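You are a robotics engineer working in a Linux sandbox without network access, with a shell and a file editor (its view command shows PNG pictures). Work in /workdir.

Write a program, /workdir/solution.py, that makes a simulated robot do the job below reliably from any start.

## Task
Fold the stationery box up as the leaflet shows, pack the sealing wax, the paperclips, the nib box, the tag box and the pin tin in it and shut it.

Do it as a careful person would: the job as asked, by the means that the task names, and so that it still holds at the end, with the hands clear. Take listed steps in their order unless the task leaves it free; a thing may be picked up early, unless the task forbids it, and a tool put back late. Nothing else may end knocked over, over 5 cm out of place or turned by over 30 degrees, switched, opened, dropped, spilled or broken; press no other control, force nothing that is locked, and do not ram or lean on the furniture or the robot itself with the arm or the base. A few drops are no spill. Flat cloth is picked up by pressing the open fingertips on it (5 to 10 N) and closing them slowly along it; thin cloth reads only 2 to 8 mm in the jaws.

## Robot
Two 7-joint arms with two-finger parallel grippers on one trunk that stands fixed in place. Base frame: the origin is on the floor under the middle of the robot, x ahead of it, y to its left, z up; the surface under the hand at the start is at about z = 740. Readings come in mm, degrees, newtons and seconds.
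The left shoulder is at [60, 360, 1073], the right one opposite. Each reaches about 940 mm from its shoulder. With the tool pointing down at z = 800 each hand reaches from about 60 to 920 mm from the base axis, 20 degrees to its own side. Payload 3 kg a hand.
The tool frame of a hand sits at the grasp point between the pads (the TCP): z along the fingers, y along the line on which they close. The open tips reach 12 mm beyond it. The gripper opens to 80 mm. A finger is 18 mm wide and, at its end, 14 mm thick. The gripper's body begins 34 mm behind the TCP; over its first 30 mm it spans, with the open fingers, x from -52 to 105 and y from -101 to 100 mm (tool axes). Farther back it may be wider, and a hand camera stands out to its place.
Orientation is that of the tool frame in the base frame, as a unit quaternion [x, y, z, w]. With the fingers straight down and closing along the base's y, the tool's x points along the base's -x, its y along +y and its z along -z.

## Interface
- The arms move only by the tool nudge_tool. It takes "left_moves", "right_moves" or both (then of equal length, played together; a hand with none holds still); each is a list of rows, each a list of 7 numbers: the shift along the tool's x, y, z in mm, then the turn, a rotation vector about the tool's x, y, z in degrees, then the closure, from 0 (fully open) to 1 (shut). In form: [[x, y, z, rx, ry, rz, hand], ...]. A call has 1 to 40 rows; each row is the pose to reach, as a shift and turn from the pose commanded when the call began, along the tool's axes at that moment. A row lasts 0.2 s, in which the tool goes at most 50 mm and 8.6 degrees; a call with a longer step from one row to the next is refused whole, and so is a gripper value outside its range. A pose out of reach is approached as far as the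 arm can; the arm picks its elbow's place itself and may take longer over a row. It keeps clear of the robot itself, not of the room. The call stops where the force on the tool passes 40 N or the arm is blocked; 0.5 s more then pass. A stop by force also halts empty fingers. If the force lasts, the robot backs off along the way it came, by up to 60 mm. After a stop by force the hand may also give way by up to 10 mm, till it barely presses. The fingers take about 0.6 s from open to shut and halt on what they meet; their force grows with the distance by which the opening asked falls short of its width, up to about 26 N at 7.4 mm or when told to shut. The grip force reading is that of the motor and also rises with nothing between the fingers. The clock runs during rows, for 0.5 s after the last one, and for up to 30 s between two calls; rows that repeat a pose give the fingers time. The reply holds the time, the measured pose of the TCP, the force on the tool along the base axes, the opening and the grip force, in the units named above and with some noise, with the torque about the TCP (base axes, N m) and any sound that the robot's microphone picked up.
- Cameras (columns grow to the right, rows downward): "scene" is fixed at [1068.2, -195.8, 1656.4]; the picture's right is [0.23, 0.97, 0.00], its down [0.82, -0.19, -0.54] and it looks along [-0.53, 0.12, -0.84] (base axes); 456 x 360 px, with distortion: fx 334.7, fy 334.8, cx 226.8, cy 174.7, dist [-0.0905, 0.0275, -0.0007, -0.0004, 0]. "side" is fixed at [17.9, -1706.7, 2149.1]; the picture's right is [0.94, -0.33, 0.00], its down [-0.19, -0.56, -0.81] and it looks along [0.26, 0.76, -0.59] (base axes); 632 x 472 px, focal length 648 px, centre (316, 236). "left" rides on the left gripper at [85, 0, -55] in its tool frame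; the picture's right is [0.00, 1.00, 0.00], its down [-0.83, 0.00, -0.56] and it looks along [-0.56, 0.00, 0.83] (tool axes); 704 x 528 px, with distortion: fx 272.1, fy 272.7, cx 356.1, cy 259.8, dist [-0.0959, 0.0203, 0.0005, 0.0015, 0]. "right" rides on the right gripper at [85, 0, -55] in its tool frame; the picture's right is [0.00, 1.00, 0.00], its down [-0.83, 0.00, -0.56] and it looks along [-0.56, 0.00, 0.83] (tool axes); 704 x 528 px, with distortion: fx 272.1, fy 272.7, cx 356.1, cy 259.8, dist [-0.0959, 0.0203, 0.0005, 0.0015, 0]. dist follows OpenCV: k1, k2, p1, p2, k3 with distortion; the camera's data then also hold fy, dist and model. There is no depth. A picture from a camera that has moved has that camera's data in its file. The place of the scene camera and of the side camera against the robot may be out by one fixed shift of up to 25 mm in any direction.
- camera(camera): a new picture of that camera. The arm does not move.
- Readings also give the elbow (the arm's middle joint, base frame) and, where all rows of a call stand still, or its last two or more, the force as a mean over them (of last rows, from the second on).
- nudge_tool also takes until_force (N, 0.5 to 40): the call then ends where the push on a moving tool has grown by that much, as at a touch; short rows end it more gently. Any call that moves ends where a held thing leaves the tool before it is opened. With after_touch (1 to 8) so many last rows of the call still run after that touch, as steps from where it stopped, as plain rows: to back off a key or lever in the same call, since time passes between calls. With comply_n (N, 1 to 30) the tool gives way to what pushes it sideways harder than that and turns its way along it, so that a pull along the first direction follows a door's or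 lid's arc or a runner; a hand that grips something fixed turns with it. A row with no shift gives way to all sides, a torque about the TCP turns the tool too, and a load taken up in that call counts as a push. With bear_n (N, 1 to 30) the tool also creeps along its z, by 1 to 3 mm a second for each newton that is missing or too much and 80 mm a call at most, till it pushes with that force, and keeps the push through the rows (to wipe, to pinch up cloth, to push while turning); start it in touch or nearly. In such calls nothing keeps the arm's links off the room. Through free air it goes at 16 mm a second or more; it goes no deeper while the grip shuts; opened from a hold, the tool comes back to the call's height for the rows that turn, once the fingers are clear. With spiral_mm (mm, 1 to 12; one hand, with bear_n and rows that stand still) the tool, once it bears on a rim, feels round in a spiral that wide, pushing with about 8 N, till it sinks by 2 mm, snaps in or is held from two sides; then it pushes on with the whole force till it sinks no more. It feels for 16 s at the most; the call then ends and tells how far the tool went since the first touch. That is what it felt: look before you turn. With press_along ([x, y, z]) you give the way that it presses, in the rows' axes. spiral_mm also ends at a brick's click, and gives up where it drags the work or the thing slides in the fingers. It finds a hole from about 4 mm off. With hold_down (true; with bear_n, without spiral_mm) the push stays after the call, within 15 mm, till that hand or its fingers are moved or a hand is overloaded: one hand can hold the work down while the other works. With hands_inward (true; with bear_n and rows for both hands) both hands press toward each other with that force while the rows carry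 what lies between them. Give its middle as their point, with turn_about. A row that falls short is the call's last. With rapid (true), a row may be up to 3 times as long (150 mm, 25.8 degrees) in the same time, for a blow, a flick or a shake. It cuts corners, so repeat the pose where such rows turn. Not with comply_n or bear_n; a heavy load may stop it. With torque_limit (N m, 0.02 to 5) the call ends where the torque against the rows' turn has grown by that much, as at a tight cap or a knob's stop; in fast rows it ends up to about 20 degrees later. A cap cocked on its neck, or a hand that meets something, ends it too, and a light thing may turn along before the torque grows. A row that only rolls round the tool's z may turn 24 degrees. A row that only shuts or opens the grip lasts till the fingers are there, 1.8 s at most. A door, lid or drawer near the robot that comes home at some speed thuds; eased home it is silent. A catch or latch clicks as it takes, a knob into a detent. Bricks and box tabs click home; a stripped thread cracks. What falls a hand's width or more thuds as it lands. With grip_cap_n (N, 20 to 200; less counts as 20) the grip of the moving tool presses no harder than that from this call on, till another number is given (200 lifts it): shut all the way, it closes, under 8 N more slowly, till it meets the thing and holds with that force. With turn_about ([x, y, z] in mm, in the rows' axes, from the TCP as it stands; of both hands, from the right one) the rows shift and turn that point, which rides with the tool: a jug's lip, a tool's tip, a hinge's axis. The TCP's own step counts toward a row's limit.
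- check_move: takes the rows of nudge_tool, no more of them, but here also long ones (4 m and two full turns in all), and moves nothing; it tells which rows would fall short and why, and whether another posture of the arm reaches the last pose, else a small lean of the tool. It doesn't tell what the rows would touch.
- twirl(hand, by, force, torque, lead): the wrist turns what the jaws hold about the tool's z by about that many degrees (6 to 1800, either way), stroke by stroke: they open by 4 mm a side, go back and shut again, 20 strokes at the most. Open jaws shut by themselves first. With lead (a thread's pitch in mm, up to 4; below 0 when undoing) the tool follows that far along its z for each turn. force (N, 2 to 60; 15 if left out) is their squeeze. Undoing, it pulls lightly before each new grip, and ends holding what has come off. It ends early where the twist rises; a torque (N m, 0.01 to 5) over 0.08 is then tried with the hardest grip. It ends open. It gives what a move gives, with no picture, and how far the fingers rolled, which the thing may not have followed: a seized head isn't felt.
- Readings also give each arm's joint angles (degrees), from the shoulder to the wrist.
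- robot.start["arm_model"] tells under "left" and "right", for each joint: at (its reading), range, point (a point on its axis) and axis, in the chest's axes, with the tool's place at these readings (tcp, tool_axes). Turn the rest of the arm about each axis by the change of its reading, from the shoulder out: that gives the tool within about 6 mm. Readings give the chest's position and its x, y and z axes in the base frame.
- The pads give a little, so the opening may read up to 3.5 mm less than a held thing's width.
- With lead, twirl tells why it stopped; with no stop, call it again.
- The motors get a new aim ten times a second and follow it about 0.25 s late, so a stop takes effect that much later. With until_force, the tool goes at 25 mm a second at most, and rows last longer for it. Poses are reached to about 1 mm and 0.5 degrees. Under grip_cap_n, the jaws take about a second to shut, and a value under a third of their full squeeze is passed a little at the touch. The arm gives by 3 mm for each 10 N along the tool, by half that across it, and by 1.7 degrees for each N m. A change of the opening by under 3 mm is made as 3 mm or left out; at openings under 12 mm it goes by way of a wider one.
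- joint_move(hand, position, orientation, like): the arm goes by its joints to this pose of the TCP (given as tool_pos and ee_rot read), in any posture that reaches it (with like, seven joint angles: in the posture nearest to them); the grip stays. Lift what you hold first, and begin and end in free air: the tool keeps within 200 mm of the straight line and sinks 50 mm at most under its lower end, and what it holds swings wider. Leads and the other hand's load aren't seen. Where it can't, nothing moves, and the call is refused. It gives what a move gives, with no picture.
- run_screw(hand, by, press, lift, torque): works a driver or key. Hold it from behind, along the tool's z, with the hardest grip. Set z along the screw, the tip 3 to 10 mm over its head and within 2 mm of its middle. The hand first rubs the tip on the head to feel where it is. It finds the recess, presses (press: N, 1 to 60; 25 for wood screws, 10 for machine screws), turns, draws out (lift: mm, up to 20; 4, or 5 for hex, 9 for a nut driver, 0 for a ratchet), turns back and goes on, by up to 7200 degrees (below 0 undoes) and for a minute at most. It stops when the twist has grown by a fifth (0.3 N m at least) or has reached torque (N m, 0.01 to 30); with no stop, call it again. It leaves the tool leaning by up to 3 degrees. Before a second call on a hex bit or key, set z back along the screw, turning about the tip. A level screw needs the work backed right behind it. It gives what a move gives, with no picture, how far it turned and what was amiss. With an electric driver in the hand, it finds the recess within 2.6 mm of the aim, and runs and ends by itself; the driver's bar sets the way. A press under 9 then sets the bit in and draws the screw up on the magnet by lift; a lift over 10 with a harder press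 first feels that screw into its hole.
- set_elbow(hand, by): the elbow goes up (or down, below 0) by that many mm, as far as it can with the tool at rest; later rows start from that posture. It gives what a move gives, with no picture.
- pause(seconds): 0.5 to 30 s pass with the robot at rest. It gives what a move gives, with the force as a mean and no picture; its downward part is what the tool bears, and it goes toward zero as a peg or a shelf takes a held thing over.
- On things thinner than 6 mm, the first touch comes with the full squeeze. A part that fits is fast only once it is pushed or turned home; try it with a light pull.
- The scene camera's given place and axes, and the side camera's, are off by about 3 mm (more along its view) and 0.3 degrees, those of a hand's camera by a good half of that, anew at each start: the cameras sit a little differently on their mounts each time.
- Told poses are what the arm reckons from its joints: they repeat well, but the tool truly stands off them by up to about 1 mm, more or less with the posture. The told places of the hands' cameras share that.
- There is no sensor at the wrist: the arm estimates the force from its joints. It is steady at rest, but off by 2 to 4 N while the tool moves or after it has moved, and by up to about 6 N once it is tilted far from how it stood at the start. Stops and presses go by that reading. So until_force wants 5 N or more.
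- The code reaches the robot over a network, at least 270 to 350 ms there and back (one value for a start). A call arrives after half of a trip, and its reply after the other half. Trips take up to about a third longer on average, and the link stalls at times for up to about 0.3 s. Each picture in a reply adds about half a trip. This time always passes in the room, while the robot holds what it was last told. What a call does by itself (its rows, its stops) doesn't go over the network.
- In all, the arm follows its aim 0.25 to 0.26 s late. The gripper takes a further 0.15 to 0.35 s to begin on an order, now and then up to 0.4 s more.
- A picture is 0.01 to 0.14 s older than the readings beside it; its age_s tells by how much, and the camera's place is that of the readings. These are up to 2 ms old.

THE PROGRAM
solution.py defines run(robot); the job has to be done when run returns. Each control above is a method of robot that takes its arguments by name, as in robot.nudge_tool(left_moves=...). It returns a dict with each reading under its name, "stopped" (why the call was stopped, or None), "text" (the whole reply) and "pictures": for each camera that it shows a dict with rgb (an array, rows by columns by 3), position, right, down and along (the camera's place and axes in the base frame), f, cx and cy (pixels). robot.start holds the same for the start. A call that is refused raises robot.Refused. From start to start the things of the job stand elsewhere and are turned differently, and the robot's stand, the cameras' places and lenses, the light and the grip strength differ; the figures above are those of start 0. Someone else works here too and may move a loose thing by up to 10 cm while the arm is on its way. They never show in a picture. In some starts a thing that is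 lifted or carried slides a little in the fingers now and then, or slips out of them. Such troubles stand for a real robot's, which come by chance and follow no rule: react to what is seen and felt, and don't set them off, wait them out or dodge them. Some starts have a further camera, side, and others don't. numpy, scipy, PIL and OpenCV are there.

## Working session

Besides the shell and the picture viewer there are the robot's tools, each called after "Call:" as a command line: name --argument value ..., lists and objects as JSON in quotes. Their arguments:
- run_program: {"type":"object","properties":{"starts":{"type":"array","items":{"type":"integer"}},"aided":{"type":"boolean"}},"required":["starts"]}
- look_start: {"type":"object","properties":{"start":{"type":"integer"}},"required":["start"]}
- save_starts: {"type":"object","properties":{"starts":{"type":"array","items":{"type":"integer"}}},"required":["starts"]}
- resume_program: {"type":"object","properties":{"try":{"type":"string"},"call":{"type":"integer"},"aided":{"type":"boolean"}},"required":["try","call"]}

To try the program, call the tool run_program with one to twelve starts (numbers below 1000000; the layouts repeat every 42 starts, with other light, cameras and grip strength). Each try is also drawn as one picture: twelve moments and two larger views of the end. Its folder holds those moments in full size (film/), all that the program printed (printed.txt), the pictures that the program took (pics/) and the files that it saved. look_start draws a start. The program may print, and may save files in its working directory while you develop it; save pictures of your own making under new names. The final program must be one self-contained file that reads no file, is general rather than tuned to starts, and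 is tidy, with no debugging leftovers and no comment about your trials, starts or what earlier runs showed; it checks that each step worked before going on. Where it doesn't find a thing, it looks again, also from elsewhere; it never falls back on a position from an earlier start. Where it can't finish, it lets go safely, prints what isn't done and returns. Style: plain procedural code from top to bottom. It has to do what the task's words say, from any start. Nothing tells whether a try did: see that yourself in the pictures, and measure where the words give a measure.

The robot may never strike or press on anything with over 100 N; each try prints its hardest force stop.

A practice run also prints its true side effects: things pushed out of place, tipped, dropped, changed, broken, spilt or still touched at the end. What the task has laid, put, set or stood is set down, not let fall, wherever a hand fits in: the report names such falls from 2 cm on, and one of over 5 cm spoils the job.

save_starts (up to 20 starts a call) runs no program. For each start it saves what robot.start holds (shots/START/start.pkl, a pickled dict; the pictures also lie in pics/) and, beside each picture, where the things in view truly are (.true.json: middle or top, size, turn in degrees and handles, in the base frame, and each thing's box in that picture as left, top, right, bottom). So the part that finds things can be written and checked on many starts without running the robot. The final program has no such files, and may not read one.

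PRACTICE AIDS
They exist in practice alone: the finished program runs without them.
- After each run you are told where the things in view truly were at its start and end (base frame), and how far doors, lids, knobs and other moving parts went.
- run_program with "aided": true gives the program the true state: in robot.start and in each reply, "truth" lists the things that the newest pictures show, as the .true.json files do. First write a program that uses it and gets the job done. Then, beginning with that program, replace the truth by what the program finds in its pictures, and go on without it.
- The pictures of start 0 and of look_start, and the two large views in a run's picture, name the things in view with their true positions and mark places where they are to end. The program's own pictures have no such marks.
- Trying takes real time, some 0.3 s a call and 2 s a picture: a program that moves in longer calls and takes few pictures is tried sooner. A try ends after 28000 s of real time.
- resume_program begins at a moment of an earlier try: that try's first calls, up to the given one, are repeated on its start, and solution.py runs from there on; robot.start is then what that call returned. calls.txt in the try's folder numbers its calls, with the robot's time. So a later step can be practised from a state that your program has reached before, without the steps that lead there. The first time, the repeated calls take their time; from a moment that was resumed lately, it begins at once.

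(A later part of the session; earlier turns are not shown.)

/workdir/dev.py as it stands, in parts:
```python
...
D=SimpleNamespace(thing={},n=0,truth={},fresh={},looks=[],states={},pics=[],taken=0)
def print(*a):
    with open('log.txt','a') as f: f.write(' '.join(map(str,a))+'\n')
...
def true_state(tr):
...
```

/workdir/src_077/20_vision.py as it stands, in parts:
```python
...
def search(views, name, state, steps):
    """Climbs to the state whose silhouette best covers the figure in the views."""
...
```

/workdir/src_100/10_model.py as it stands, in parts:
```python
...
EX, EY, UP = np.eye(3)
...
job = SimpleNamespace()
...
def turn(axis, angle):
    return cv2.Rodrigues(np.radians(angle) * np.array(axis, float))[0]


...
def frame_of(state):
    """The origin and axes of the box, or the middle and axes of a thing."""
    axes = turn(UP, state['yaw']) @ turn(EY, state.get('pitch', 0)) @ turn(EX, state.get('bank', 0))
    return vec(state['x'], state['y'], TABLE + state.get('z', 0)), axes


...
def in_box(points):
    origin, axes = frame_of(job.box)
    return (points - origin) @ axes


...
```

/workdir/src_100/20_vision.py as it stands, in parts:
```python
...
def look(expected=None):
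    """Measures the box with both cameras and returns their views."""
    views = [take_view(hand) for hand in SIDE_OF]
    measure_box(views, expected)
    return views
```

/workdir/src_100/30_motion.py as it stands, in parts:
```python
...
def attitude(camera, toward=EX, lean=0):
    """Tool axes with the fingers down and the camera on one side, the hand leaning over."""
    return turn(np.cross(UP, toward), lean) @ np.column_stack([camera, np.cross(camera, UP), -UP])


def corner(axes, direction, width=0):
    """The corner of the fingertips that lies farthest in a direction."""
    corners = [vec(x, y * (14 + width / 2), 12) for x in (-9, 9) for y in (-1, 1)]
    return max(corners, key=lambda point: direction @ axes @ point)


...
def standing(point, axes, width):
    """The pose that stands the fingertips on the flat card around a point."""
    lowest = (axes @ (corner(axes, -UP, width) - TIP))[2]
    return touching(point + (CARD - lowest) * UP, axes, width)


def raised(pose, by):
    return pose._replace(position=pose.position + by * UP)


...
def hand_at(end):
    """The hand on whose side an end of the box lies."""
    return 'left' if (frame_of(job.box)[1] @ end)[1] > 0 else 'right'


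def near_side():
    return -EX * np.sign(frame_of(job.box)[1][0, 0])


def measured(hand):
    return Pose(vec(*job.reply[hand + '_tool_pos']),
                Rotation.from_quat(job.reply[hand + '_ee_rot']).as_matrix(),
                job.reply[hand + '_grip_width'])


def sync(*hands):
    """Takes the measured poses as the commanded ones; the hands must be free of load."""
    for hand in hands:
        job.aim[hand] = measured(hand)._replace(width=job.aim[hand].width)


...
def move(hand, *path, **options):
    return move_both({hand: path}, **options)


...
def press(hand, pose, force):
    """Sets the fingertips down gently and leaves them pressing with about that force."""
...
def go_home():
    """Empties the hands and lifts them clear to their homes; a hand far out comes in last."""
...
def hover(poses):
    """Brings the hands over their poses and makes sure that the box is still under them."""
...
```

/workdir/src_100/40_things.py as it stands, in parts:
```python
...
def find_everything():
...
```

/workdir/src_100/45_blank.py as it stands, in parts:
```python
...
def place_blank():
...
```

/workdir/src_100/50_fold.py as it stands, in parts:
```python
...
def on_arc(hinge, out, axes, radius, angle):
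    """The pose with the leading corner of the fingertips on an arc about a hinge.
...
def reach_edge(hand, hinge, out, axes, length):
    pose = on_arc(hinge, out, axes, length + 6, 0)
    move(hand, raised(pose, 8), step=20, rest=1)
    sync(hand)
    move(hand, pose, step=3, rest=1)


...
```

```bash
cd /workdir; grep -E "lift_edge|>press|^LOOK" runs/101_start229/log.txt | cut -c1-150 | sed -n '12,75p'; echo; grep -E "lift_edge|>press" runs/101_start241/log.txt | cut -c1-150 | sed -n '22,70p'
```

```text
  78 154s drag>press |r [0.2 209.7 6.4] F[2 1 5] | 
  79 156s drag>press |r [0.1 209.7 5.8] F[3 1 7] | 
LOOK 84 543.1 66.9 -173.7 ERR -0.6 -0.6 0.3 0.2s
LOOK 87 542.8 67.6 -173.6 ERR -1.2 0.2 0.1 0.2s
  88 172s drag>press |l [0.2 -65.2 11.8] F[1 0 1] | 
  89 174s drag>press |l [-0.0 -65.1 6.0] F[ 2 -1  6] | 
LOOK 94 576.7 70.2 -176.5 ERR -0.4 -0.7 -0.0 0.2s
LOOK 97 576.9 70.5 -176.6 ERR -0.4 -0.3 -0.1 0.2s
  98 189s drag>press |r [-0.5 210.7 11.0] F[2 1 1] | 
  99 191s drag>press |r [-0.1 210.0 6.3] F[1 0 5] | 
  100 193s drag>press |r [-0.2 210.1 5.5] F[2 0 9] | 
LOOK 105 562.4 70.3 -178.2 ERR -0.6 -0.5 -0.2 0.2s
LOOK 108 562.8 70.8 -178.0 ERR 0.2 0.0 0.2 0.3s
  109 209s fold_up>press |r [44.5 45.1 10.3] F[0 0 0] w80 | 
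  110 212s fold_up>press |r [44.4 45.0 6.0] F[ 4  6 23] w80 | 
  111 215s lift_edge>reach_edge |l [-159.4 -52.4 12.4] F[ 1 -1  0] | 
  112 217s lift_edge>reach_edge |l [-160.0 -52.3 3.4] F[0 0 2] | 
  113 220s fold_up>lift_edge |l [-149.2 -55.7 4.3] F[-13  -3   0] | 561.0 72.8 -177.1
  114 222s fold_up>lift_edge |l [-139.4 -55.7 31.2] F[-10  -4   0] | side-=36
  115 225s fold_up>lift_edge |l [-155.7 -52.3 36.9] F[ 2 -1 -1] | side-=13
LOOK 117 561.4 73.2 -176.8 side-=12 ERR 0.2 0.4 0.3 side-=-1 0.6s
LOOK 128 561.3 71.6 -177.3 side-=88 ERR -0.3 -0.6 0.3 side-=2 0.4s
LOOK 131 563.2 71.3 -177.4 ERR 1.4 -0.7 0.1 0.3s
  132 268s fold_up>press |r [-24.9 70.0 6.8] F[0 0 1] w80 | 
  133 271s fold_up>press |r [-25.7 69.6 3.3] F[ 7  3 21] w80 | 
  134 272s fold_up>press |r [-25.9 69.5 3.3] F[ 8  4 25] w80 | 562.6 72.6 -177.4
  135 275s lift_edge>reach_edge |l [161.0 -52.7 13.7] F[1 0 0] | 
  136 277s lift_edge>reach_edge |l [160.2 -52.9 5.4] F[ 1 -1  1] | 
  137 279s fold_up>lift_edge |l [148.4 -54.9 5.1] F[13 -4  4] | 567.2 72.8 -178.1
  138 282s fold_up>lift_edge |l [139.5 -55.0 30.8] F[ 9 -4 -1] | side+=32
  139 283s fold_up>lift_edge |l [154.6 -54.0 39.0] F[ 0 -1  0] | side+=11
LOOK 141 569.4 73.1 -178.4 side+=11 ERR 1.0 0.3 -0.2 side+=-0 0.4s
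LOOK 151 568.1 72.7 -178.8 side+=87 ERR -0.7 -0.5 -0.0 side+=1 0.6s
LOOK 154 569.3 72.1 -178.9 ERR 0.5 -1.2 -0.3 0.3s
  155 324s fold_ears>press |r [0.1 155.2 9.1] F[1 0 0] w72 | 
  156 327s fold_ears>press |r [-0.2 155.2 5.4] F[ 5  2 14] w72 | 
LOOK 168 568.3 72.6 -178.8 fe+=88 fe-=88 ERR -1.0 -0.6 0.0 fe+=1 fe-=-0 0.7s
LOOK 171 568.9 71.8 -178.7 ERR -0.4 -1.5 0.2 0.3s
  172 378s fold_ears>press |l [0.5 -154.6 9.2] F[0 0 1] w72 | 
  173 381s fold_ears>press |l [-0.2 -154.4 4.9] F[ 5  0 16] w72 | 
LOOK 185 568.4 72.8 -178.8 be+=88 be-=82 ERR -0.9 -0.9 0.2 0.7s
LOOK 188 569.6 71.3 -178.7 ERR 0.2 -2.3 0.3 0.3s
  189 432s raise_front_wall>press |r [0.0 50.5 8.8] F[0 1 1] w80 | 
  190 435s raise_front_wall>press |r [-0.5 50.1 4.8] F[ 6  6 22] w80 | be+=80
  198 458s lift_edge>reach_edge |l [-12.7 -198.2 12.0] F[-1  0  1] | 
  199 460s lift_edge>reach_edge |l [-13.4 -198.8 4.0] F[ 0 -1  2] | 
  200 462s raise_front_wall>lift_edge |l [-14.2 -191.5 4.7] F[ -1 -16   3] | 571.2 72.8 -178.7
  201 466s raise_front_wall>lift_edge |l [-13.3 -161.5 48.8] F[-1 -1  0] | 
  202 467s raise_front_wall>lift_edge |l [-13.6 -171.6 59.7] F[0 0 0] | 
LOOK 204 571.9 71.2 -178.5 roll=2 ERR 0.5 -1.6 0.4 roll=2 0.6s
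LOOK 213 569.4 73.1 -178.6 front=-0 roll=12 inner=-8 ERR -1.7 -0.7 0.1 front=-1 roll=12 inner=-8 0.8s
LOOK 216 571.3 71.9 -178.5 ERR 0.3 -1.9 0.2 0.3s
  217 508s raise_front_wall>press |r [-0.6 49.6 9.1] F[0 1 1] w80 | 
  218 511s raise_front_wall>press |r [-0.7 50.1 4.9] F[ 3  4 19] w80 | 
  219 512s raise_front_wall>press |r [-0.7 50.0 4.9] F[ 4  4 23] w80 | 
  227 535s lift_edge>reach_edge |l [-12.9 -198.2 13.4] F[-1 -1  2] | 
  228 536s lift_edge>reach_edge |l [-13.6 -199.0 4.2] F[0 0 1] | 
  229 538s raise_front_wall>lift_edge |l [-14.3 -190.6 4.1] F[-2 -1  0] | 572.6 71.0 -178.9
  230 540s lift_edge>wait |l [-14.2 -191.4 3.8] F[-2 -1  0] |r [-2.3 50.5 5.1] F[1 1 1] w80 | 
LOOK 234 571.3 70.3 -178.8 front=-1 roll=14 inner=-9 ERR -1.5 -0.9 -0.1 front=-1 roll=14 inner=-9 0.7s
LOOK 237 573.0 68.9 -178.7 ERR 0.4 -2.1 0.2 0.3s
  238 557s raise_front_wall>press |r [-0.5 49.3 8.7] F[0 0 1] w80 | 
  239 560s raise_front_wall>press |r [-0.6 49.2 4.9] F[ 4  2 19] w80 | 
  240 561s raise_front_wall>press |r [-0.8 49.2 4.8] F[ 5  3 23] w80 | 

  220 418s fold_up>press |l [24.4 70.1 6.3] F[-1  0  0] w80 | 
  221 421s fold_up>press |l [26.2 69.2 2.9] F[-6  3 19] w80 | 656.2 -74.2 0.0
  222 422s fold_up>press |l [26.3 69.1 2.9] F[-9  4 25] w80 | 
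  223 425s lift_edge>reach_edge |r [-161.2 -53.0 14.8] F[ 2  0 -1] | 
  224 427s lift_edge>reach_edge |r [-159.3 -52.4 5.6] F[1 0 0] | 
  225 429s fold_up>lift_edge |r [-147.1 -54.1 5.6] F[-8 -4  2] | 659.8 -74.2 0.6
  226 432s fold_up>lift_edge |r [-138.5 -54.6 30.6] F[-7 -4 -2] | side-=32
  227 433s fold_up>lift_edge |r [-154.6 -53.6 39.5] F[ 2 -1 -2] | side-=11
  275 534s fold_ears>press |l [0.3 154.5 9.8] F[-1 -1  1] w74 | 
  276 536s fold_ears>press |l [0.7 154.6 5.0] F[-5  1 15] w74 | 
  304 608s fold_ears>press |r [-1.2 -154.9 9.1] F[ 2  0 -1] w73 | 
  305 610s fold_ears>press |r [0.2 -154.4 5.6] F[-4 -1 12] w73 | 
  306 611s fold_ears>press |r [0.4 -154.4 5.5] F[-5 -1 16] w73 | 
  333 680s raise_front_wall>press |l [0.4 50.3 8.8] F[ 0 -1  1] w80 | 
  334 683s raise_front_wall>press |l [0.8 50.0 5.1] F[-5  2 18] w80 | be-=86
  335 684s raise_front_wall>press |l [1.0 49.9 5.0] F[-7  3 23] w80 | 
  343 707s lift_edge>reach_edge |r [14.3 -198.8 11.5] F[3 1 0] | 
  344 709s lift_edge>reach_edge |r [13.1 -198.8 5.2] F[3 2 0] | 
  345 711s raise_front_wall>lift_edge |r [14.0 -191.5 5.4] F[3 2 0] | 663.2 -72.6 0.8
  346 713s lift_edge>wait |l [2.5 50.2 5.3] F[-1  0  2] w80 |r [13.9 -191.9 5.3] F[2 2 0] | 
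  365 747s raise_front_wall>press |l [-0.4 49.9 8.8] F[-1  0  1] w80 | 
  366 750s raise_front_wall>press |l [1.4 49.2 5.0] F[-4  0 16] w80 | 
  367 751s raise_front_wall>press |l [1.6 49.1 4.9] F[-7  2 22] w80 | 665.4 -73.4 1.0
  375 774s lift_edge>reach_edge |r [13.1 -197.9 13.9] F[ 2  0 -1] | 
  376 776s lift_edge>reach_edge |r [14.0 -198.8 4.8] F[1 0 0] | 
  377 778s raise_front_wall>lift_edge |r [14.6 -191.2 4.4] F[  2 -12   1] | 
  378 782s raise_front_wall>lift_edge |r [14.2 -164.8 50.9] F[ 2 -6  3] | roll=46 inner=15
  379 783s raise_front_wall>lift_edge |r [13.3 -172.2 59.3] F[ 1  0 -1] | roll=19 inner=-0
  406 843s lock_inner_wall>press |l [-0.1 104.7 8.3] F[-1 -1  2] w30 | 
  407 845s lock_inner_wall>press |l [0.1 104.4 5.1] F[-4  0 10] w30 | 
  408 846s lock_inner_wall>press |l [0.3 104.4 5.0] F[-6  0 14] w30 | 
  442 914s lock_inner_wall>press |l [-0.4 104.9 9.0] F[-1  0  2] w29 | 
  443 916s lock_inner_wall>press |l [0.3 104.9 5.1] F[-5  2 13] w29 | 
  479 987s fold_up>press |r [-50.2 154.7 9.6] F[2 1 0] w80 | 
  480 990s fold_up>press |r [-48.9 155.4 6.2] F[-6 -3 19] w80 | 
  481 991s fold_up>press |r [-48.9 155.4 6.1] F[-6 -5 24] w80 | 
  482 994s lift_edge>reach_edge |l [146.7 240.3 12.7] F[-1  1  1] | 
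  483 996s lift_edge>reach_edge |l [147.0 240.9 4.0] F[-4 -1  6] | 
  484 998s fold_up>lift_edge |l [136.8 244.7 5.3] F[14  2  1] | 672.8 -66.8 2.9 wing+=2
  485 1001s fold_up>lift_edge |l [128.6 245.0 26.6] F[9 3 1] | wing+=35
  486 1003s fold_up>lift_edge |l [144.6 241.3 32.4] F[-1  0  2] | wing+=13
  513 1062s fold_up>press |r [20.7 115.7 7.3] F[ 1  1 -1] w80 | 
  514 1065s fold_up>press |r [21.6 116.5 3.1] F[-5 -5 18] w80 | 
  515 1066s fold_up>press |r [21.9 116.8 3.1] F[-4 -4 21] w80 | 
  516 1068s fold_up>press |r [21.9 116.8 3.1] F[-5 -4 23] w80 | 
  517 1070s lift_edge>reach_edge |l [-147.5 240.8 13.9] F[-1  0  2] | 
  518 1072s lift_edge>reach_edge |l [-147.6 240.8 5.6] F[-1 -1  1] | 
  519 1074s fold_up>lift_edge |l [-134.4 242.4 5.6] F[-13   2   7] | 675.0 -66.6 2.1
  520 1077s fold_up>lift_edge |l [-127.5 242.6 25.8] F[-10   4   1] | wing-=31
```

```bash
cd /workdir; awk '/MARK 652/,/MARK 766/' runs/101_start241/log.txt | grep -v "look_down" | cut -c1-230; cat lifts.py
```

```text
MARK 652 1372s down [27 -1  1] [ 21 -14  -2]
DO 652 pack right pin tin [35.3 -344.9 10.0]
  653 1378s pick>come_over |l [-124.6 300.5 253.3] F[0 0 0] w80 |r [35.7 -344.9 207.9] F[ 1 -1  0] w80 | 
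  655 1380s pack>pick |r [34.0 -345.1 60.5] F[4 0 0] w58 | 
  657 1383s pack>pick |r [34.8 -343.6 45.3] F[2 0 0] w58 | 
  658 1385s pick>lower |r [35.0 -343.7 10.1] F[ 2 -1  1] w58 | 
  659 1387s pick>lower |r [34.3 -343.1 4.8] F[ 2 -1  0] w58 | 
  660 1390s pick>set_width |r [34.4 -343.0 5.0] F[ 2 -1  0] w43 g24 | 
   = 660 pin tin held [0.9 0.6 7.0 0.0]
  661 1395s pack>carry |l [-122.4 397.2 253.5] F[-1 -1  1] w80 |r [42.3 41.9 73.1] F[ 1 -1 -2] w43 | 
  662 1399s pack>lower |r [43.3 42.1 12.6] F[ 2  0 -1] w43 | 
  663 1400s pack>lower |r [43.2 41.9 7.9] F[1 1 1] w43 | 
  664 1402s let_go>set_width |r [43.1 41.8 7.8] F[1 1 0] w50 g0 | 
   = 664 pin tin free [715.0 -24.0 13.0 0.0]
  665 1404s pack>let_go |r [42.8 41.9 36.9] F[ 2 -1  0] w50 | 
LOOK 671 671.2 -65.5 1.8 ERR -1.1 1.4 -0.0 0.7s
SEEN 671 pin tin [44.1 38.5 25.4] yaw18 tilt45 err[-0.8 -1.6 12.4 45.0] 1.7s
MARK 671 1416s down [19 -3  0] [ 32 -16   8]
DO 671 put_aside right pin tin [44.1 38.5 25.4]
  672 1423s pick>come_over |l [-121.2 393.1 253.5] F[0 0 1] w80 |r [43.9 38.2 207.9] F[ 1  1 -1] w80 | 
  674 1426s put_aside>pick |r [44.7 38.6 75.3] F[ 1  0 -1] w56 | 
  676 1428s put_aside>pick |r [44.4 37.5 60.2] F[ 1  0 -1] w56 | 
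  677 1431s pick>lower |r [44.4 37.2 25.1] F[0 0 1] w56 | 
  678 1432s pick>lower |r [44.0 37.2 20.0] F[1 1 0] w56 | 
  679 1434s pick>set_width |r [44.0 37.2 20.0] F[1 1 0] w41 g24 | 
   = 679 pin tin held [-2.1 0.2 19.0 0.0]
  680 1441s put_aside>carry |l [-124.3 298.9 253.5] F[-1 -1  0] w80 |r [-89.4 -261.7 60.0] F[2 0 0] w41 | 
  681 1444s put_aside>lower |r [-89.6 -261.6 16.7] F[ 2  0 -1] w41 | 
   ! 681 ["stopped in row 11 (right hand): the force on the tool changed by as much as was asked; the commanded pose now lies on the row's line, as far along as the tool got"]
  682 1445s put_aside>lower |r [-89.2 -261.7 16.7] F[ 2  0 -1] w41 | 
   ! 682 ["stopped in row 4 (right hand): the force on the tool changed by as much as was asked; the commanded pose now lies on the row's line, as far along as the tool got"]
  683 1448s let_go>set_width |r [-89.2 -261.6 16.7] F[ 3  1 -2] w48 g0 | 
   = 683 pin tin free [591.0 -327.0 10.0 0.0]
  684 1449s put_aside>let_go |r [-90.3 -261.9 46.4] F[ 3  1 -1] w48 | 
SEEN 690 pin tin [-88.2 -258.8 10.0] yaw12 tilt0 err[0.2 0.1 0.0 0.0] 1.7s
MARK 690 1461s down [18 -3  0] [  9 -22   1]
DO 690 pack right pin tin [-88.2 -258.8 10.0]
  691 1466s pick>come_over |l [-121.5 299.5 253.1] F[-1  0  0] w80 |r [-87.6 -257.8 207.8] F[ 2 -1 -1] w80 | 
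  693 1469s pack>pick |r [-88.2 -258.7 60.3] F[1 0 0] w58 | 
  695 1472s pack>pick |r [-87.6 -259.0 44.9] F[ 2  0 -1] w58 | 
  696 1474s pick>lower |r [-87.8 -259.0 9.8] F[2 0 0] w58 | 
  697 1476s pick>lower |r [-88.2 -258.7 4.4] F[1 0 0] w58 | 
  698 1478s pick>set_width |r [-88.2 -258.6 4.5] F[ 2  0 -1] w42 g24 | 
   = 698 pin tin held [0.3 -0.0 6.5 0.0]
  699 1484s pack>carry |l [-118.4 397.3 253.0] F[-1  0  1] w80 |r [41.6 42.2 72.1] F[ 2  0 -1] w42 | 
  700 1487s pack>lower |r [43.1 42.1 12.8] F[2 0 0] w42 | 
  701 1489s pack>lower |r [43.1 42.2 7.8] F[ 2 -1  0] w42 | 
  702 1490s let_go>set_width |r [43.0 42.1 7.7] F[ 2 -1  1] w50 g0 | 
   = 702 pin tin free [713.0 -23.0 13.0 0.0]
  703 1492s pack>let_go |r [43.0 41.9 37.8] F[ 1  0 -1] w50 | 
LOOK 709 671.9 -65.2 1.9 ERR -0.4 1.7 0.1 0.7s
SEEN 709 pin tin [41.7 40.2 25.2] yaw16 tilt44 err[-0.7 -0.6 12.2 43.6] 1.7s
MARK 709 1504s down [17 -2  0] [ 35 -20  10]
DO 709 put_aside right pin tin [41.7 40.2 25.2]
  710 1511s pick>come_over |l [-119.2 395.9 252.6] F[-1 -1 -1] w80 |r [42.0 40.8 208.0] F[ 2  0 -1] w80 | 
  712 1514s put_aside>pick |r [41.5 39.5 75.0] F[2 0 0] w59 | 
  714 1516s put_aside>pick |r [41.5 39.2 60.2] F[ 2  0 -1] w59 | 
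  715 1519s pick>lower |r [41.5 38.8 25.6] F[2 0 0] w59 | 
  716 1520s pick>lower |r [41.8 39.0 20.8] F[ 2 -1 -1] w59 | 
  717 1523s pick>set_width |r [41.7 39.0 20.7] F[ 2 -1 -1] w41 g22 | 
   = 717 pin tin held [-1.9 0.3 19.7 0.0]
  718 1529s put_aside>carry |l [-122.3 299.5 253.2] F[1 0 1] w80 |r [-88.8 -262.8 60.2] F[ 2 -1 -1] w41 | 
  719 1532s put_aside>lower |r [-90.0 -261.4 17.4] F[ 1  0 -1] w41 | 
   ! 719 ["stopped in row 11 (right hand): the force on the tool changed by as much as was asked; the commanded pose now lies on the row's line, as far along as the tool got"]
  720 1534s put_aside>lower |r [-89.5 -261.7 17.3] F[ 1 -1 -1] w41 | 
   ! 720 ["stopped in row 5 (right hand): the force on the tool changed by as much as was asked; the commanded pose now lies on the row's line, as far along as the tool got"]
  721 1536s let_go>set_width |r [-90.5 -261.6 17.3] F[ 1  0 -1] w48 g0 | 
   = 721 pin tin free [591.0 -328.0 10.0 0.0]
  722 1537s put_aside>let_go |r [-90.4 -261.6 47.9] F[ 2  0 -1] w48 | 
SEEN 728 pin tin [-89.4 -259.4 10.0] yaw10 tilt0 err[0.0 0.7 0.0 0.0] 1.9s
MARK 728 1549s down [16 -1  0] [ 12 -25   1]
DO 728 pack right pin tin [-89.4 -259.4 10.0]
  729 1555s pick>come_over |l [-122.2 299.3 253.0] F[-1 -2  0] w80 |r [-89.9 -258.8 207.6] F[ 2  0 -1] w80 | 
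  731 1558s pack>pick |r [-89.2 -259.0 60.3] F[ 1 -1  0] w58 | 
  733 1560s pack>pick |r [-89.9 -258.4 45.1] F[ 1 -1  1] w58 | 
  734 1562s pick>lower |r [-90.1 -258.5 10.7] F[2 0 1] w58 | 
  735 1564s pick>lower |r [-90.1 -258.5 5.5] F[ 3 -1  1] w58 | 
  736 1566s pick>set_width |r [-90.3 -258.5 5.3] F[ 3 -1  1] w42 g24 | 
   = 736 pin tin held [0.4 -0.3 7.3 0.0]
  737 1572s pack>carry |l [-118.7 397.5 252.8] F[-2  1  0] w80 |r [42.7 41.8 72.2] F[ 1  1 -2] w42 | 
  738 1575s pack>lower |r [43.0 42.3 13.0] F[2 0 1] w42 | 
  739 1577s pack>lower |r [43.2 42.3 8.3] F[ 3 -1  1] w42 | 
  740 1578s let_go>set_width |r [43.2 42.3 8.3] F[3 0 0] w49 g0 | 
   = 740 pin tin free [713.0 -22.0 13.0 0.0]
  741 1580s pack>let_go |r [43.0 42.1 37.5] F[ 2 -1  1] w49 | 
LOOK 747 671.2 -65.6 1.8 ERR -1.2 1.3 -0.0 0.7s
SEEN 747 pin tin [43.0 41.4 25.4] yaw147 tilt45 err[-0.1 -0.9 12.4 44.8] 1.8s
MARK 747 1592s down [15  0  0] [ 38 -23  12]
DO 747 put_aside right pin tin [43.0 41.4 25.4]
  748 1600s pick>come_over |l [-119.4 396.5 253.3] F[-1  0  0] w80 |r [42.3 41.5 208.3] F[ 1 -1 -1] w80 | 
  750 1603s put_aside>pick |r [43.5 41.7 75.0] F[ 2  1 -1] w52 | 
  752 1606s put_aside>pick |r [41.7 42.5 60.5] F[3 0 0] w52 | 
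  753 1608s pick>lower |r [41.8 42.2 25.6] F[1 1 0] w52 | 
  754 1610s pick>lower |r [41.8 42.4 20.7] F[ 1  0 -1] w52 | 
  755 1612s pick>set_width |r [42.3 42.1 20.5] F[ 1  0 -1] w41 g22 | 
   = 755 pin tin held [-0.2 0.2 19.5 0.0]
  756 1618s put_aside>carry |l [-121.5 299.9 252.7] F[-2  0  0] w80 |r [-91.1 -261.2 59.5] F[1 0 0] w41 | 
  757 1622s put_aside>lower |r [-89.2 -261.5 17.1] F[1 0 0] w41 | 
   ! 757 ["stopped in row 10 (right hand): the force on the tool changed by as much as was asked; the commanded pose now lies on the row's line, as far along as the tool got"]
  758 1623s put_aside>lower |r [-89.1 -261.6 17.0] F[1 0 0] w41 | 
   ! 758 ["stopped in row 5 (right hand): the force on the tool changed by as much as was asked; the commanded pose now lies on the row's line, as far along as the tool got"]
  759 1625s let_go>set_width |r [-89.6 -261.6 17.0] F[1 0 0] w48 g0 | 
   = 759 pin tin free [590.0 -329.0 10.0 0.0]
  760 1627s put_aside>let_go |r [-89.6 -261.6 47.3] F[ 1  0 -1] w48 | 
SEEN 766 pin tin [-90.0 -260.3 10.0] yaw18 tilt0 err[-0.6 0.4 0.0 0.0] 1.6s
MARK 766 1639s down [14  1  0] [ 14 -27   1]
import sys,glob,re
for d in sorted(glob.glob('/workdir/runs/'+sys.argv[1])):
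    L=[l for l in open(d+'/log.txt') if re.match(r'  \d',l)]; o=[]
    for i,l in enumerate(L):
        if 'lift_edge>reach_edge' in L[i-1] and '>lift_edge' in l:
            g=lambda l:re.search(r'\[(\S+) (\S+) (\S+)\] F\[ *(\S+) +(\S+) +(\S+)\].*\|(.*)',l)
            a,b=g(l),g(L[i+1]); F=lambda m:max(abs(int(m[4])),abs(int(m[5])))
            o.append(f"z{a[3]} F{F(a)}>{F(b)} {' '.join(w for w in b[7].split() if '=' in w)}")
    print(d[-8:],' | '.join(o))
```

```bash
cd /workdir; cat > lifts2.py <<'E'
import sys,glob,re,collections
rows=[]
for pat in sys.argv[1].split(','):
  for d in sorted(glob.glob('/workdir/runs/'+pat)):
    try: A=open(d+'/log.txt').read().split('\n')
    except OSError: continue
    L=[l for l in A if re.match(r'  \d',l)]
    g=lambda l:re.search(r'\[(\S+) (\S+) (\S+)\] F\[ *(\S+) +(\S+) +(\S+)\].*\|(.*)',l)
    for i,l in enumerate(L):
        if 'lift_edge>reach_edge' in L[i-1] and '>lift_edge' in l:
            p,a,b=g(L[i-1]),g(l),g(L[i+1]); F=lambda m:max(abs(int(m[4])),abs(int(m[5])))
            x,y=float(a[1]),float(a[2]); kind='front' if y<-150 else 'flap' if y>300 else 'wing' if y>200 else 'side'
            ang=max([float(w.split('=')[1]) for w in b[7].split() if '=' in w]+[0])
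            stop='lift_edge>wait' in L[i+1] or 'lift_edge>wait' in L[i+2]
            rows.append((kind,d[-12:],float(p[3]),int(p[6]),float(a[3]),F(a),int(a[6]),F(b),ang,stop))
if __name__=='__main__':
  for kind in ('side','wing','flap','front'):
    R=[r for r in rows if r[0]==kind]; bad=[r for r in R if r[8]<20]
    print(kind,len(R),'bad',len(bad),'F hist ok',sorted(collections.Counter(r[5] for r in R if r[8]>=20).items()))
    for r in bad: print('   ',r[1:])
  print([(r[4],r[5],r[6]) for r in rows if r[0]=='front' and r[8]>=20])
E
python3 lifts2.py '094*,096*,097*,098*,101*'
```

```text
side 86 bad 10 F hist ok [(8, 3), (9, 1), (10, 8), (11, 10), (12, 13), (13, 12), (14, 11), (15, 8), (16, 6), (17, 1), (18, 2), (19, 1)]
    ('094_start126', 5.9, 2, 5.4, 10, 4, 1, 8.0, False)
    ('094_start129', 6.2, 0, 5.8, 6, -2, 2, 0, False)
    ('094_start131', 6.5, 1, 5.7, 8, -1, 2, 0, False)
    ('094_start138', 7.0, -1, 6.7, 10, 1, 1, 2.0, False)
    ('097_start152', 5.7, 0, 5.8, 10, 0, 1, 9.0, False)
    ('097_start159', 6.4, 2, 6.4, 16, 10, 1, 5.0, False)
    ('098_start136', 6.0, 1, 6.1, 9, 4, 1, 4.0, False)
    ('098_start165', 5.8, -1, 5.8, 13, 3, 1, 6.0, False)
    ('098_start195', 5.4, -1, 6.0, 11, 4, 1, 4.0, False)
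    ('101_start226', 6.8, 2, 6.8, 12, 6, 1, 8.0, False)
wing 85 bad 4 F hist ok [(7, 1), (8, 2), (9, 4), (10, 6), (11, 12), (12, 9), (13, 9), (14, 10), (15, 8), (16, 9), (17, 8), (18, 1), (19, 1), (20, 1)]
    ('094_start127', 6.4, 3, 6.3, 10, 4, 3, 0, False)
    ('097_start153', 6.5, -1, 6.6, 8, 1, 1, 2.0, False)
    ('098_start163', 5.8, 2, 5.7, 9, 3, 2, 6.0, False)
    ('101_start226', 5.7, 2, 5.7, 15, 8, 1, 0, False)
flap 42 bad 0 F hist ok [(10, 1), (11, 3), (12, 2), (13, 9), (14, 9), (15, 6), (16, 6), (17, 3), (18, 2), (19, 1)]
front 54 bad 11 F hist ok [(9, 2), (10, 2), (11, 5), (12, 7), (13, 12), (14, 2), (15, 9), (16, 4)]
    ('094_start126', 4.2, 3, 5.0, 13, 3, 2, 0, False)
    ('096_start148', 4.8, 2, 4.1, 11, 1, 1, 0, False)
    ('097_start169', 4.1, 0, 4.6, 14, -1, 2, 0, False)
    ('097_start169', 5.2, -1, 4.8, 13, 0, 3, 0, False)
    ('098_start132', 4.0, -1, 4.8, 11, 2, 1, 0, False)
    ('101_start229', 4.0, 2, 4.7, 16, 3, 1, 0, False)
    ('101_start229', 4.2, 1, 4.1, 2, 0, 2, 0, True)
    ('101_start229', 4.4, 2, 4.6, 14, 2, 1, 0, False)
    ('101_start229', 5.6, 2, 5.1, 1, 1, 2, 0, True)
    ('101_start229', 5.1, 1, 4.6, 1, 0, 1, 0, True)
    ('101_start241', 5.2, 0, 5.4, 3, 0, 1, 0, True)
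[(4.4, 13, 1), (4.5, 15, 4), (4.5, 10, 0), (4.2, 13, 3), (4.1, 11, -2), (4.0, 13, 1), (4.3, 15, 2), (4.8, 15, 1), (5.0, 9, -3), (5.1, 11, 0), (4.3, 15, 4), (4.2, 14, 2), (3.8, 13, 1), (4.1, 12, 4), (4.1, 13, 3), (4.3, 15, 4), (4.1, 16, 1), (4.3, 13, 4), (3.6, 12, 1), (4.5, 11, 2), (4.7, 13, 3), (4.0, 15, 0), (4.2, 12, 2), (4.3, 15, 3), (4.3, 15, 3), (4.3, 14, 1), (4.5, 11, 2), (4.5, 13, 2), (4.8, 15, 4), (4.5, 16, 4), (3.3, 12, -1), (4.6, 16, 4), (4.3, 9, 0), (4.8, 13, 3), (4.3, 12, 0), (4.7, 13, 2), (4.2, 10, 4), (3.9, 13, 1), (4.3, 12, 1), (4.5, 16, 2), (4.4, 13, 0), (4.3, 11, 3), (4.4, 12, 1)]
```

```bash
cd /workdir; cat m_edge.py | head -40; cat > m_edge2.py <<'E'

def main():
    find_everything(); place_blank()
    hand, holder = hand_at(-EY), hand_at(EY)
    stance = 50 * EY, attitude(EY, EY, 12), 80
    job.edge_height=.2
    hinge,out,length=-131*EY,-EY,52.5
    hover({holder: standing(*stance), hand: on_arc(hinge,out,attitude(-EY, near_side(), 16),length,0)})
    press(holder, standing(*stance), 23)
    def cz(axes):
        m=measured(hand); return in_box(m.position+m.axes@corner(axes,-out-UP))
    def F(h=hand): return np.round(frame_of(job.box)[1].T@job.reply[h+'_force']).astype(int)
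    def ang():
        s=true_state(D.fresh); return sum(s.get(k,0)*w for k,w in(('front',1.9),('roll',1),('inner',.87)))
    for lean,back in ((16,0),(28,0),(16,4)):
        axes=turn(np.cross(UP,out),back)@attitude(-EY, near_side(), lean)
        job.edge_height=0
        p=on_arc(hinge,out,axes,length+8,0)
        move(hand,raised(p,8),step=20,rest=1); sync(hand)
        move(hand,raised(p,-3.5+1.26*(back>0)),step=2,rest=1)
        t=cz(axes)[2]; print('EXP touch',lean,back,f'{t:.1f}',F())
        for depth in (5,8):
            for h in (-1.5,-.5,.4,1.2):
                job.edge_height=t+h
                try:
                    reach_edge(hand,hinge,out,axes,length); a=cz(axes),F()
                    move(hand, on_arc(hinge - depth * out, out, axes, length, 0), step=3, rest=1); b=cz(axes),F(),F(holder)
                    move(hand, *(on_arc(hinge - depth * out, out, axes, length, x) for x in (0,4,8,12)), step=6, rest=1)
                    print('EXP',lean,back,'d',depth,'h',h,f'z {a[0][2]-t:.1f} {b[0][2]-t:.1f} y {b[0][1]:.1f}',b[1],b[2],'->',f'{ang():.1f}',F())
                    move(hand, on_arc(hinge, out, axes, length + 8, 10), step=6)
                except Trouble as e:
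                    print('EXP',lean,back,'d',depth,'h',h,str(e)[:70])
                    move(hand, on_arc(hinge, out, axes, length + 8, 10), step=6)
                    move(holder,raised(job.aim[holder],10)); sync(hand,holder); look()
                    press(holder, standing(*stance), 23)
    go_home()
E
./build.py main=m_edge2.py
```

```text
def main():
    find_everything(); place_blank()
    out=near_side(); panel=panel_name('side',out); hand=hand_at(-EY); holder=other(hand)
    V={'base':(0,0,23,8,.2),'out10':(10,0,23,8,.2),'in8':(-8,0,23,8,.2),'hard':(0,0,29,10,.2),'yaw+':(0,15,23,8,.2),'yaw-':(0,-12,23,8,.2),'out20':(20,0,23,8,.2)}
    for rep_ in range(2):
      for k,(lo,yaw,force,pre,h) in V.items():
        job.edge_height=h; t=-22*EY+lo*out
        cam=turn(UP,yaw*out[0])@near_side()
        axes=attitude(cam,unit(t),np.linalg.norm(t)); hinge=SIDE_X*out-66*EY; stance=(-25*out+70*EY,attitude(-out),80)
        try:
            hover({holder:standing(*stance),hand:on_arc(hinge,out,axes,SIDE_LENGTH+6,0)})
            a0=true_state(D.fresh).get(panel)
            press(holder,standing(*stance),force)
            reach_edge(hand,hinge,out,axes,SIDE_LENGTH)
            move(hand,on_arc(hinge-pre*out,out,axes,SIDE_LENGTH,0),step=3,rest=1)
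            m=measured(hand); z=(m.position+m.axes@corner(axes,-out-UP))[2]-TABLE; f=-frame_of(job.box)[1]@out@job.reply[hand+'_force']
            move(hand,*(on_arc(hinge-pre*out,out,axes,SIDE_LENGTH,a) for a in (4.5,9,13.5,17)),step=6,rest=1)
            print('TRY',k,f'z{z:.1f} F{-f:.0f}',a0,true_state(D.fresh).get(panel))
            move(hand,on_arc(hinge,out,axes,SIDE_LENGTH+12,20),step=10)
            move(hand,on_arc(hinge,out,axes,SIDE_LENGTH-10,25),on_arc(hinge,out,axes,SIDE_LENGTH-10,1),step=3,rest=3)
            move_both({h_:[raised(job.aim[h_],25)] for h_ in SIDE_OF},step=8)
        except Trouble as e: print('TRY',k,'trouble',str(e)[:80]); go_home()
      look_from_home(); place_blank()
```

Call:
run_program --starts '[229,169,126,148]' --aided true

```text
start 229: the program ran to its end; ended at 441 s after 239 calls; force stops 0; side effects: none; picture: runs/102_start229/film.png
truly, at the start (base frame, mm): stationery box middle [538.0, 103.0, 741.0], turned -148.0 degrees; sealing wax middle [459.0, -236.0, 749.0], turned 155.0 degrees; stationery box inside top [539.0, 102.0, 743.0], turned -148.0 degrees; paperclips middle [653.0, -477.0, 750.0], turned -116.0 degrees; nib box middle [564.0, 382.0, 749.0], turned -99.0 degrees; tag box middle [438.0, 386.0, 749.0], turned -154.0 degrees; pin tin middle [454.0, -364.0, 750.0], turned 80.0 degrees; stationery box right lid wing middle [556.0, -133.0, 741.0], turned to 0.0 degrees (shut 90.0, open 0.0); stationery box wall top middle [468.0, 216.0, 741.0], turned to -0.0 degrees (shut 90.0, open 0.0); stationery box inner wall middle [453.0, 239.0, 741.0], turned to 0.0 degrees (shut 90.0, open 0.0); stationery box front wall middle [482.0, 193.0, 741.0], turned to -0.0 degrees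 (shut 90.0, open 0.0); stationery box left front ear middle [583.0, 259.0, 741.0], turned to -0.0 degrees (shut 90.0, open 0.0); stationery box lid flap middle [699.0, -152.0, 741.0], turned to 0.0 degrees (shut 90.0, open 0.0); stationery box lid middle [648.0, -71.0, 741.0], turned to 0.0 degrees (shut 90.0, open 0.0); stationery box left side middle [641.0, 168.0, 741.0], turned to 0.0 degrees (shut 90.0, open 0.0); stationery box right back ear middle [493.0, -50.0, 741.0], turned to 0.0 degrees (shut 90.0, open 0.0)
truly, at the end (base frame, mm): stationery box middle [568.0, 70.0, 742.0], turned -179.0 degrees; sealing wax middle [556.0, -360.0, 749.0], turned 155.0 degrees; stationery box inside top [568.0, 68.0, 743.0], turned -179.0 degrees; paperclips middle [653.0, -477.0, 750.0], turned -116.0 degrees; nib box middle [566.0, 426.0, 749.0], turned -99.0 degrees; tag box middle [438.0, 386.0, 749.0], turned -154.0 degrees; pin tin middle [454.0, -364.0, 750.0], turned 80.0 degrees; stationery box inner wall middle [565.0, 230.0, 743.0], turned to 1.0 degrees (shut 90.0, open 0.0); stationery box lid flap middle [574.0, -232.0, 742.0], turned to 0.0 degrees (shut 90.0, open 0.0); stationery box wall top middle [565.0, 203.0, 742.0], turned to 0.9 degrees (shut 90.0, open 0.0); stationery box front wall middle [566.0, 176.0, 742.0], turned to 0.4 degrees (shut 90.0, open 0.0); stationery box lid middle [572.0, -136.0, 742.0], turned to -0.0 degrees (shut 90.0, open 0.0); stationery box right front ear middle [445.0, 175.0, 742.0], turned to 0.0 degrees (shut 90.0, open 0.0); stationery box right lid wing middle [462.0, -142.0, 742.0], turned to 0.0 degrees (shut 90.0, open 0.0); stationery box left front ear middle [686.0, 179.0, 742.0], turned to 0.0 degrees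 (shut 90.0, open 0.0); stationery box left lid wing middle [682.0, -137.0, 742.0], turned to 0.0 degrees (shut 90.0, open 0.0)
truly, parts that move: stationery box right lid wing turns from 90 (shut) to 0 (open) degrees: 0 at the start, 0 to 0 on the way, 0 at the end; stationery box wall top turns from 90 (shut) to 0 (open) degrees: -0 at the start, -0 to 5.4 on the way, 0.9 at the end; stationery box inner wall turns from 90 (shut) to 0 (open) degrees: 0 at the start, 0 to 5 on the way, 1 at the end; stationery box front wall turns from 90 (shut) to 0 (open) degrees: -0 at the start, -0 to 4.9 on the way, 0.4 at the end; stationery box left front ear turns from 90 (shut) to 0 (open) degrees: -0 at the start, -0 to -0 on the way, 0 at the end; stationery box lid flap turns from 90 (shut) to 0 (open) degrees: 0 at the start, 0 to 0 on the way, 0 at the end; stationery box lid turns from 90 (shut) to 0 (open) degrees: 0 at the start, 0 to 0 on the way, -0 at the end; stationery box left side turns from 90 (shut) to 0 (open) degrees: 0 at the start, 0 to 0 on the way, 0 at the end

start 169: the program ran to its end; ended at 497 s after 275 calls; force stops 0; side effects: none; picture: runs/102_start169/film.png
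truly, at the start (base frame, mm): stationery box middle [680.0, 249.0, 741.0], turned 123.0 degrees; sealing wax middle [653.0, -181.0, 749.0], turned -36.0 degrees; stationery box inside top [679.0, 248.0, 743.0], turned 123.0 degrees; paperclips middle [540.0, -266.0, 750.0], turned 150.0 degrees; nib box middle [599.0, 535.0, 749.0], turned -177.0 degrees; tag box middle [812.0, 535.0, 749.0], turned -45.0 degrees; pin tin middle [738.0, -335.0, 750.0], turned 60.0 degrees; stationery box left lid wing middle [565.0, 42.0, 741.0], turned to 0.0 degrees (shut 90.0, open 0.0); stationery box left back ear middle [658.0, 91.0, 741.0], turned to 0.0 degrees (shut 90.0, open 0.0); stationery box right side middle [614.0, 350.0, 741.0], turned to 0.0 degrees (shut 90.0, open 0.0); stationery box right back ear middle [526.0, 293.0, 741.0], turned to 0.0 degrees (shut 90.0, open 0.0); stationery box back wall middle [592.0, 191.0, 741.0], turned to -0.0 degrees (shut 90.0, open 0.0); stationery box lid flap middle [427.0, 84.0, 741.0], turned to -0.0 degrees (shut 90.0, open 0.0); stationery box lid middle [507.0, 137.0, 741.0], turned to -0.0 degrees (shut 90.0, open 0.0); stationery box right front ear middle [705.0, 409.0, 741.0], turned to -0.0 degrees (shut 90.0, open 0.0); stationery box right lid wing middle [445.0, 227.0, 741.0], turned to 0.0 degrees (shut 90.0, open 0.0)
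truly, at the end (base frame, mm): stationery box middle [600.0, 70.0, 742.0], turned 178.0 degrees; sealing wax middle [641.0, -371.0, 749.0], turned -36.0 degrees; stationery box inside top [600.0, 68.0, 743.0], turned 178.0 degrees; paperclips middle [511.0, -349.0, 750.0], turned 150.0 degrees; nib box middle [599.0, 535.0, 749.0], turned -177.0 degrees; tag box middle [812.0, 535.0, 749.0], turned -45.0 degrees; pin tin middle [738.0, -335.0, 750.0], turned 60.0 degrees; stationery box lid flap middle [591.0, -232.0, 742.0], turned to 0.0 degrees (shut 90.0, open 0.0); stationery box inner wall middle [605.0, 230.0, 743.0], turned to 0.9 degrees (shut 90.0, open 0.0); stationery box wall top middle [604.0, 203.0, 742.0], turned to 0.8 degrees (shut 90.0, open 0.0); stationery box right front ear middle [483.0, 181.0, 742.0], turned to 0.0 degrees (shut 90.0, open 0.0); stationery box front wall middle [604.0, 176.0, 742.0], turned to 0.4 degrees (shut 90.0, open 0.0); stationery box lid middle [594.0, -136.0, 742.0], turned to -0.0 degrees (shut 90.0, open 0.0); stationery box right lid wing middle [484.0, -136.0, 742.0], turned to 0.1 degrees (shut 90.0, open 0.0); stationery box right side middle [480.0, 73.0, 742.0], turned to 0.0 degrees (shut 90.0, open 0.0); stationery box left lid wing middle [705.0, -143.0, 742.0], turned to 0.0 degrees (shut 90.0, open 0.0)
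truly, parts that move: stationery box left lid wing turns from 90 (shut) to 0 (open) degrees: 0 at the start, 0 to 0 on the way, 0 at the end; stationery box left back ear turns from 90 (shut) to 0 (open) degrees: 0 at the start, 0 to 0 on the way, 0 at the end; stationery box right side turns from 90 (shut) to 0 (open) degrees: 0 at the start, 0 to 0 on the way, 0 at the end; stationery box right back ear turns from 90 (shut) to 0 (open) degrees: 0 at the start, 0 to 0 on the way, 0 at the end; stationery box back wall turns from 90 (shut) to 0 (open) degrees: -0 at the start, -0 to -0 on the way, 0 at the end; stationery box lid flap turns from 90 (shut) to 0 (open) degrees: -0 at the start, -0 to -0 on the way, 0 at the end; stationery box lid turns from 90 (shut) to 0 (open) degrees: -0 at the start, -0 to -0 on the way, -0 at the end; stationery box right front ear turns from 90 (shut) to 0 (open) degrees: -0 at the start, -0 to -0 on the way, 0 at the end

start 126: the program ran to its end; ended at 406 s after 236 calls; force stops 0; side effects: none; picture: runs/102_start126/film.png
truly, at the start (base frame, mm): stationery box middle [556.0, -35.0, 741.0], turned -8.0 degrees; sealing wax middle [571.0, -381.0, 749.0], turned -118.0 degrees; stationery box inside top [556.0, -33.0, 743.0], turned -8.0 degrees; paperclips middle [728.0, -227.0, 750.0], turned -100.0 degrees; nib box middle [554.0, 385.0, 749.0], turned 87.0 degrees; tag box middle [782.0, 302.0, 749.0], turned -51.0 degrees; pin tin middle [695.0, -416.0, 750.0], turned -120.0 degrees; stationery box left lid wing middle [477.0, 188.0, 741.0], turned to 0.0 degrees (shut 90.0, open 0.0); stationery box inner wall middle [532.0, -193.0, 741.0], turned to 0.0 degrees (shut 90.0,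 open 0.0); stationery box wall top middle [536.0, -166.0, 741.0], turned to -0.0 degrees (shut 90.0, open 0.0); stationery box lid middle [586.0, 169.0, 741.0], turned to 0.0 degrees (shut 90.0, open 0.0); stationery box lid flap middle [599.0, 264.0, 741.0], turned to 0.0 degrees (shut 90.0, open 0.0); stationery box front wall middle [540.0, -139.0, 741.0], turned to -0.0 degrees (shut 90.0, open 0.0); stationery box left back ear middle [452.0, 87.0, 741.0], turned to 0.0 degrees (shut 90.0, open 0.0); stationery box left front ear middle [421.0, -124.0, 741.0], turned to -0.0 degrees (shut 90.0, open 0.0); stationery box back wall middle [571.0, 70.0, 741.0], turned to -0.0 degrees (shut 90.0, open 0.0)
truly, at the end (base frame, mm): stationery box middle [555.0, -69.0, 742.0], turned 3.0 degrees; sealing wax middle [570.0, -444.0, 749.0], turned -118.0 degrees; stationery box inside top [554.0, -68.0, 743.0], turned 3.0 degrees; paperclips middle [745.0, -261.0, 750.0], turned -100.0 degrees; nib box middle [554.0, 385.0, 749.0], turned 87.0 degrees; tag box middle [782.0, 302.0, 749.0], turned -51.0 degrees; pin tin middle [695.0, -416.0, 750.0], turned -120.0 degrees; stationery box inner wall middle [563.0, -229.0, 743.0], turned to 1.0 degrees (shut 90.0, open 0.0); stationery box lid flap middle [538.0, 232.0, 742.0], turned to 0.0 degrees (shut 90.0, open 0.0); stationery box wall top middle [562.0, -202.0, 742.0], turned to 1.0 degrees (shut 90.0, open 0.0); stationery box front wall middle [560.0, -175.0, 742.0], turned to 0.3 degrees (shut 90.0, open 0.0); stationery box lid middle [543.0, 137.0, 741.0], turned to -0.0 degrees (shut 90.0, open 0.0); stationery box left front ear middle [440.0, -183.0, 742.0], turned to 0.0 degrees (shut 90.0, open 0.0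); stationery box right lid wing middle [653.0, 146.0, 742.0], turned to 0.0 degrees (shut 90.0, open 0.0); stationery box left lid wing middle [433.0, 134.0, 742.0], turned to 0.0 degrees (shut 90.0, open 0.0); stationery box right front ear middle [681.0, -170.0, 742.0], turned to 0.0 degrees (shut 90.0, open 0.0)
truly, parts that move: stationery box left lid wing turns from 90 (shut) to 0 (open) degrees: 0 at the start, 0 to 0 on the way, 0 at the end; stationery box inner wall turns from 90 (shut) to 0 (open) degrees: 0 at the start, 0 to 3.9 on the way, 1 at the end; stationery box wall top turns from 90 (shut) to 0 (open) degrees: -0 at the start, -0 to 4.2 on the way, 1 at the end; stationery box lid turns from 90 (shut) to 0 (open) degrees: 0 at the start, 0 to 0 on the way, -0 at the end; stationery box lid flap turns from 90 (shut) to 0 (open) degrees: 0 at the start, 0 to 0 on the way, 0 at the end; stationery box front wall turns from 90 (shut) to 0 (open) degrees: -0 at the start, -0 to 5.2 on the way, 0.3 at the end; stationery box left back ear turns from 90 (shut) to 0 (open) degrees: 0 at the start, 0 to 0 on the way, 0 at the end; stationery box left front ear turns from 90 (shut) to 0 (open) degrees: -0 at the start, -0 to -0 on the way, 0 at the end

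start 148: the program ran to its end; ended at 452 s after 250 calls; force stops 0; side effects: none; picture: runs/102_start148/film.png
truly, at the start (base frame, mm): stationery box middle [700.0, -35.0, 741.0], turned -12.0 degrees; sealing wax middle [564.0, -255.0, 749.0], turned 148.0 degrees; stationery box inside top [700.0, -33.0, 743.0], turned -12.0 degrees; paperclips middle [721.0, -416.0, 750.0], turned -105.0 degrees; nib box middle [564.0, 213.0, 749.0], turned -131.0 degrees; tag box middle [637.0, 330.0, 749.0], turned -32.0 degrees; pin tin middle [539.0, -340.0, 750.0], turned -161.0 degrees; stationery box inner wall middle [666.0, -191.0, 741.0], turned to 0.0 degrees (shut 90.0, open 0.0); stationery box left lid wing middle [636.0, 193.0, 741.0], turned to 0.0 degrees (shut 90.0, open 0.0); stationery box left back ear middle [604.0, 93.0, 741.0], turned to 0.0 degrees (shut 90.0, open 0.0); stationery box left front ear middle [559.0, -114.0, 741.0], turned to -0.0 degrees (shut 90.0, open 0.0); stationery box wall top middle [672.0, -165.0, 741.0], turned to -0.0 degrees (shut 90.0, open 0.0); stationery box front wall middle [678.0, -138.0, 741.0], turned to -0.0 degrees (shut 90.0, open 0.0); stationery box lid middle [743.0, 167.0, 741.0], turned to 0.0 degrees (shut 90.0, open 0.0); stationery box back wall middle [722.0, 69.0, 741.0], turned to -0.0 degrees (shut 90.0, open 0.0); stationery box left side middle [582.0, -9.0, 741.0], turned to 0.0 degrees (shut 90.0, open 0.0)
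truly, at the end (base frame, mm): stationery box middle [626.0, -66.0, 742.0], turned -6.0 degrees; sealing wax middle [571.0, -440.0, 749.0], turned 148.0 degrees; stationery box inside top [626.0, -64.0, 743.0], turned -6.0 degrees; paperclips middle [721.0, -416.0, 750.0], turned -105.0 degrees; nib box middle [745.0, 335.0, 749.0], turned -132.0 degrees; tag box middle [639.0, 350.0, 749.0], turned -32.0 degrees; pin tin middle [539.0, -340.0, 750.0], turned -161.0 degrees; stationery box inner wall middle [610.0, -225.0, 743.0], turned to 1.1 degrees (shut 90.0, open 0.0); stationery box left lid wing middle [536.0, 153.0, 742.0], turned to 0.0 degrees (shut 90.0, open 0.0); stationery box wall top middle [612.0, -198.0, 742.0], turned to 1.0 degrees (shut 90.0, open 0.0); stationery box left front ear middle [495.0, -161.0, 742.0], turned to 0.0 degrees (shut 90.0, open 0.0); stationery box front wall middle [615.0, -171.0, 742.0], turned to 0.3 degrees (shut 90.0, open 0.0); stationery box lid flap middle [655.0, 235.0, 742.0], turned to 0.0 degrees (shut 90.0, open 0.0); stationery box lid middle [646.0, 139.0, 741.0], turned to 0.0 degrees (shut 90.0, open 0.0); stationery box left side middle [505.0, -54.0, 742.0], turned to 0.0 degrees (shut 90.0, open 0.0); stationery box left back ear middle [516.0, 51.0, 742.0], turned to 0.0 degrees (shut 90.0, open 0.0)
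truly, parts that move: stationery box inner wall turns from 90 (shut) to 0 (open) degrees: 0 at the start, 0 to 3.4 on the way, 1.1 at the end; stationery box left lid wing turns from 90 (shut) to 0 (open) degrees: 0 at the start, 0 to 0 on the way, 0 at the end; stationery box left back ear turns from 90 (shut) to 0 (open) degrees: 0 at the start, 0 to 0 on the way, 0 at the end; stationery box left front ear turns from 90 (shut) to 0 (open) degrees: -0 at the start, -0 to -0 on the way, 0 at the end; stationery box wall top turns from 90 (shut) to 0 (open) degrees: -0 at the start, -0 to 3.8 on the way, 1 at the end; stationery box front wall turns from 90 (shut) to 0 (open) degrees: -0 at the start, -0 to 5.1 on the way, 0.3 at the end; stationery box lid turns from 90 (shut) to 0 (open) degrees: 0 at the start, 0 to 0 on the way, 0 at the end; stationery box back wall turns from 90 (shut) to 0 (open) degrees: -0 at the start, -0 to -0 on the way, 0 at the end
```

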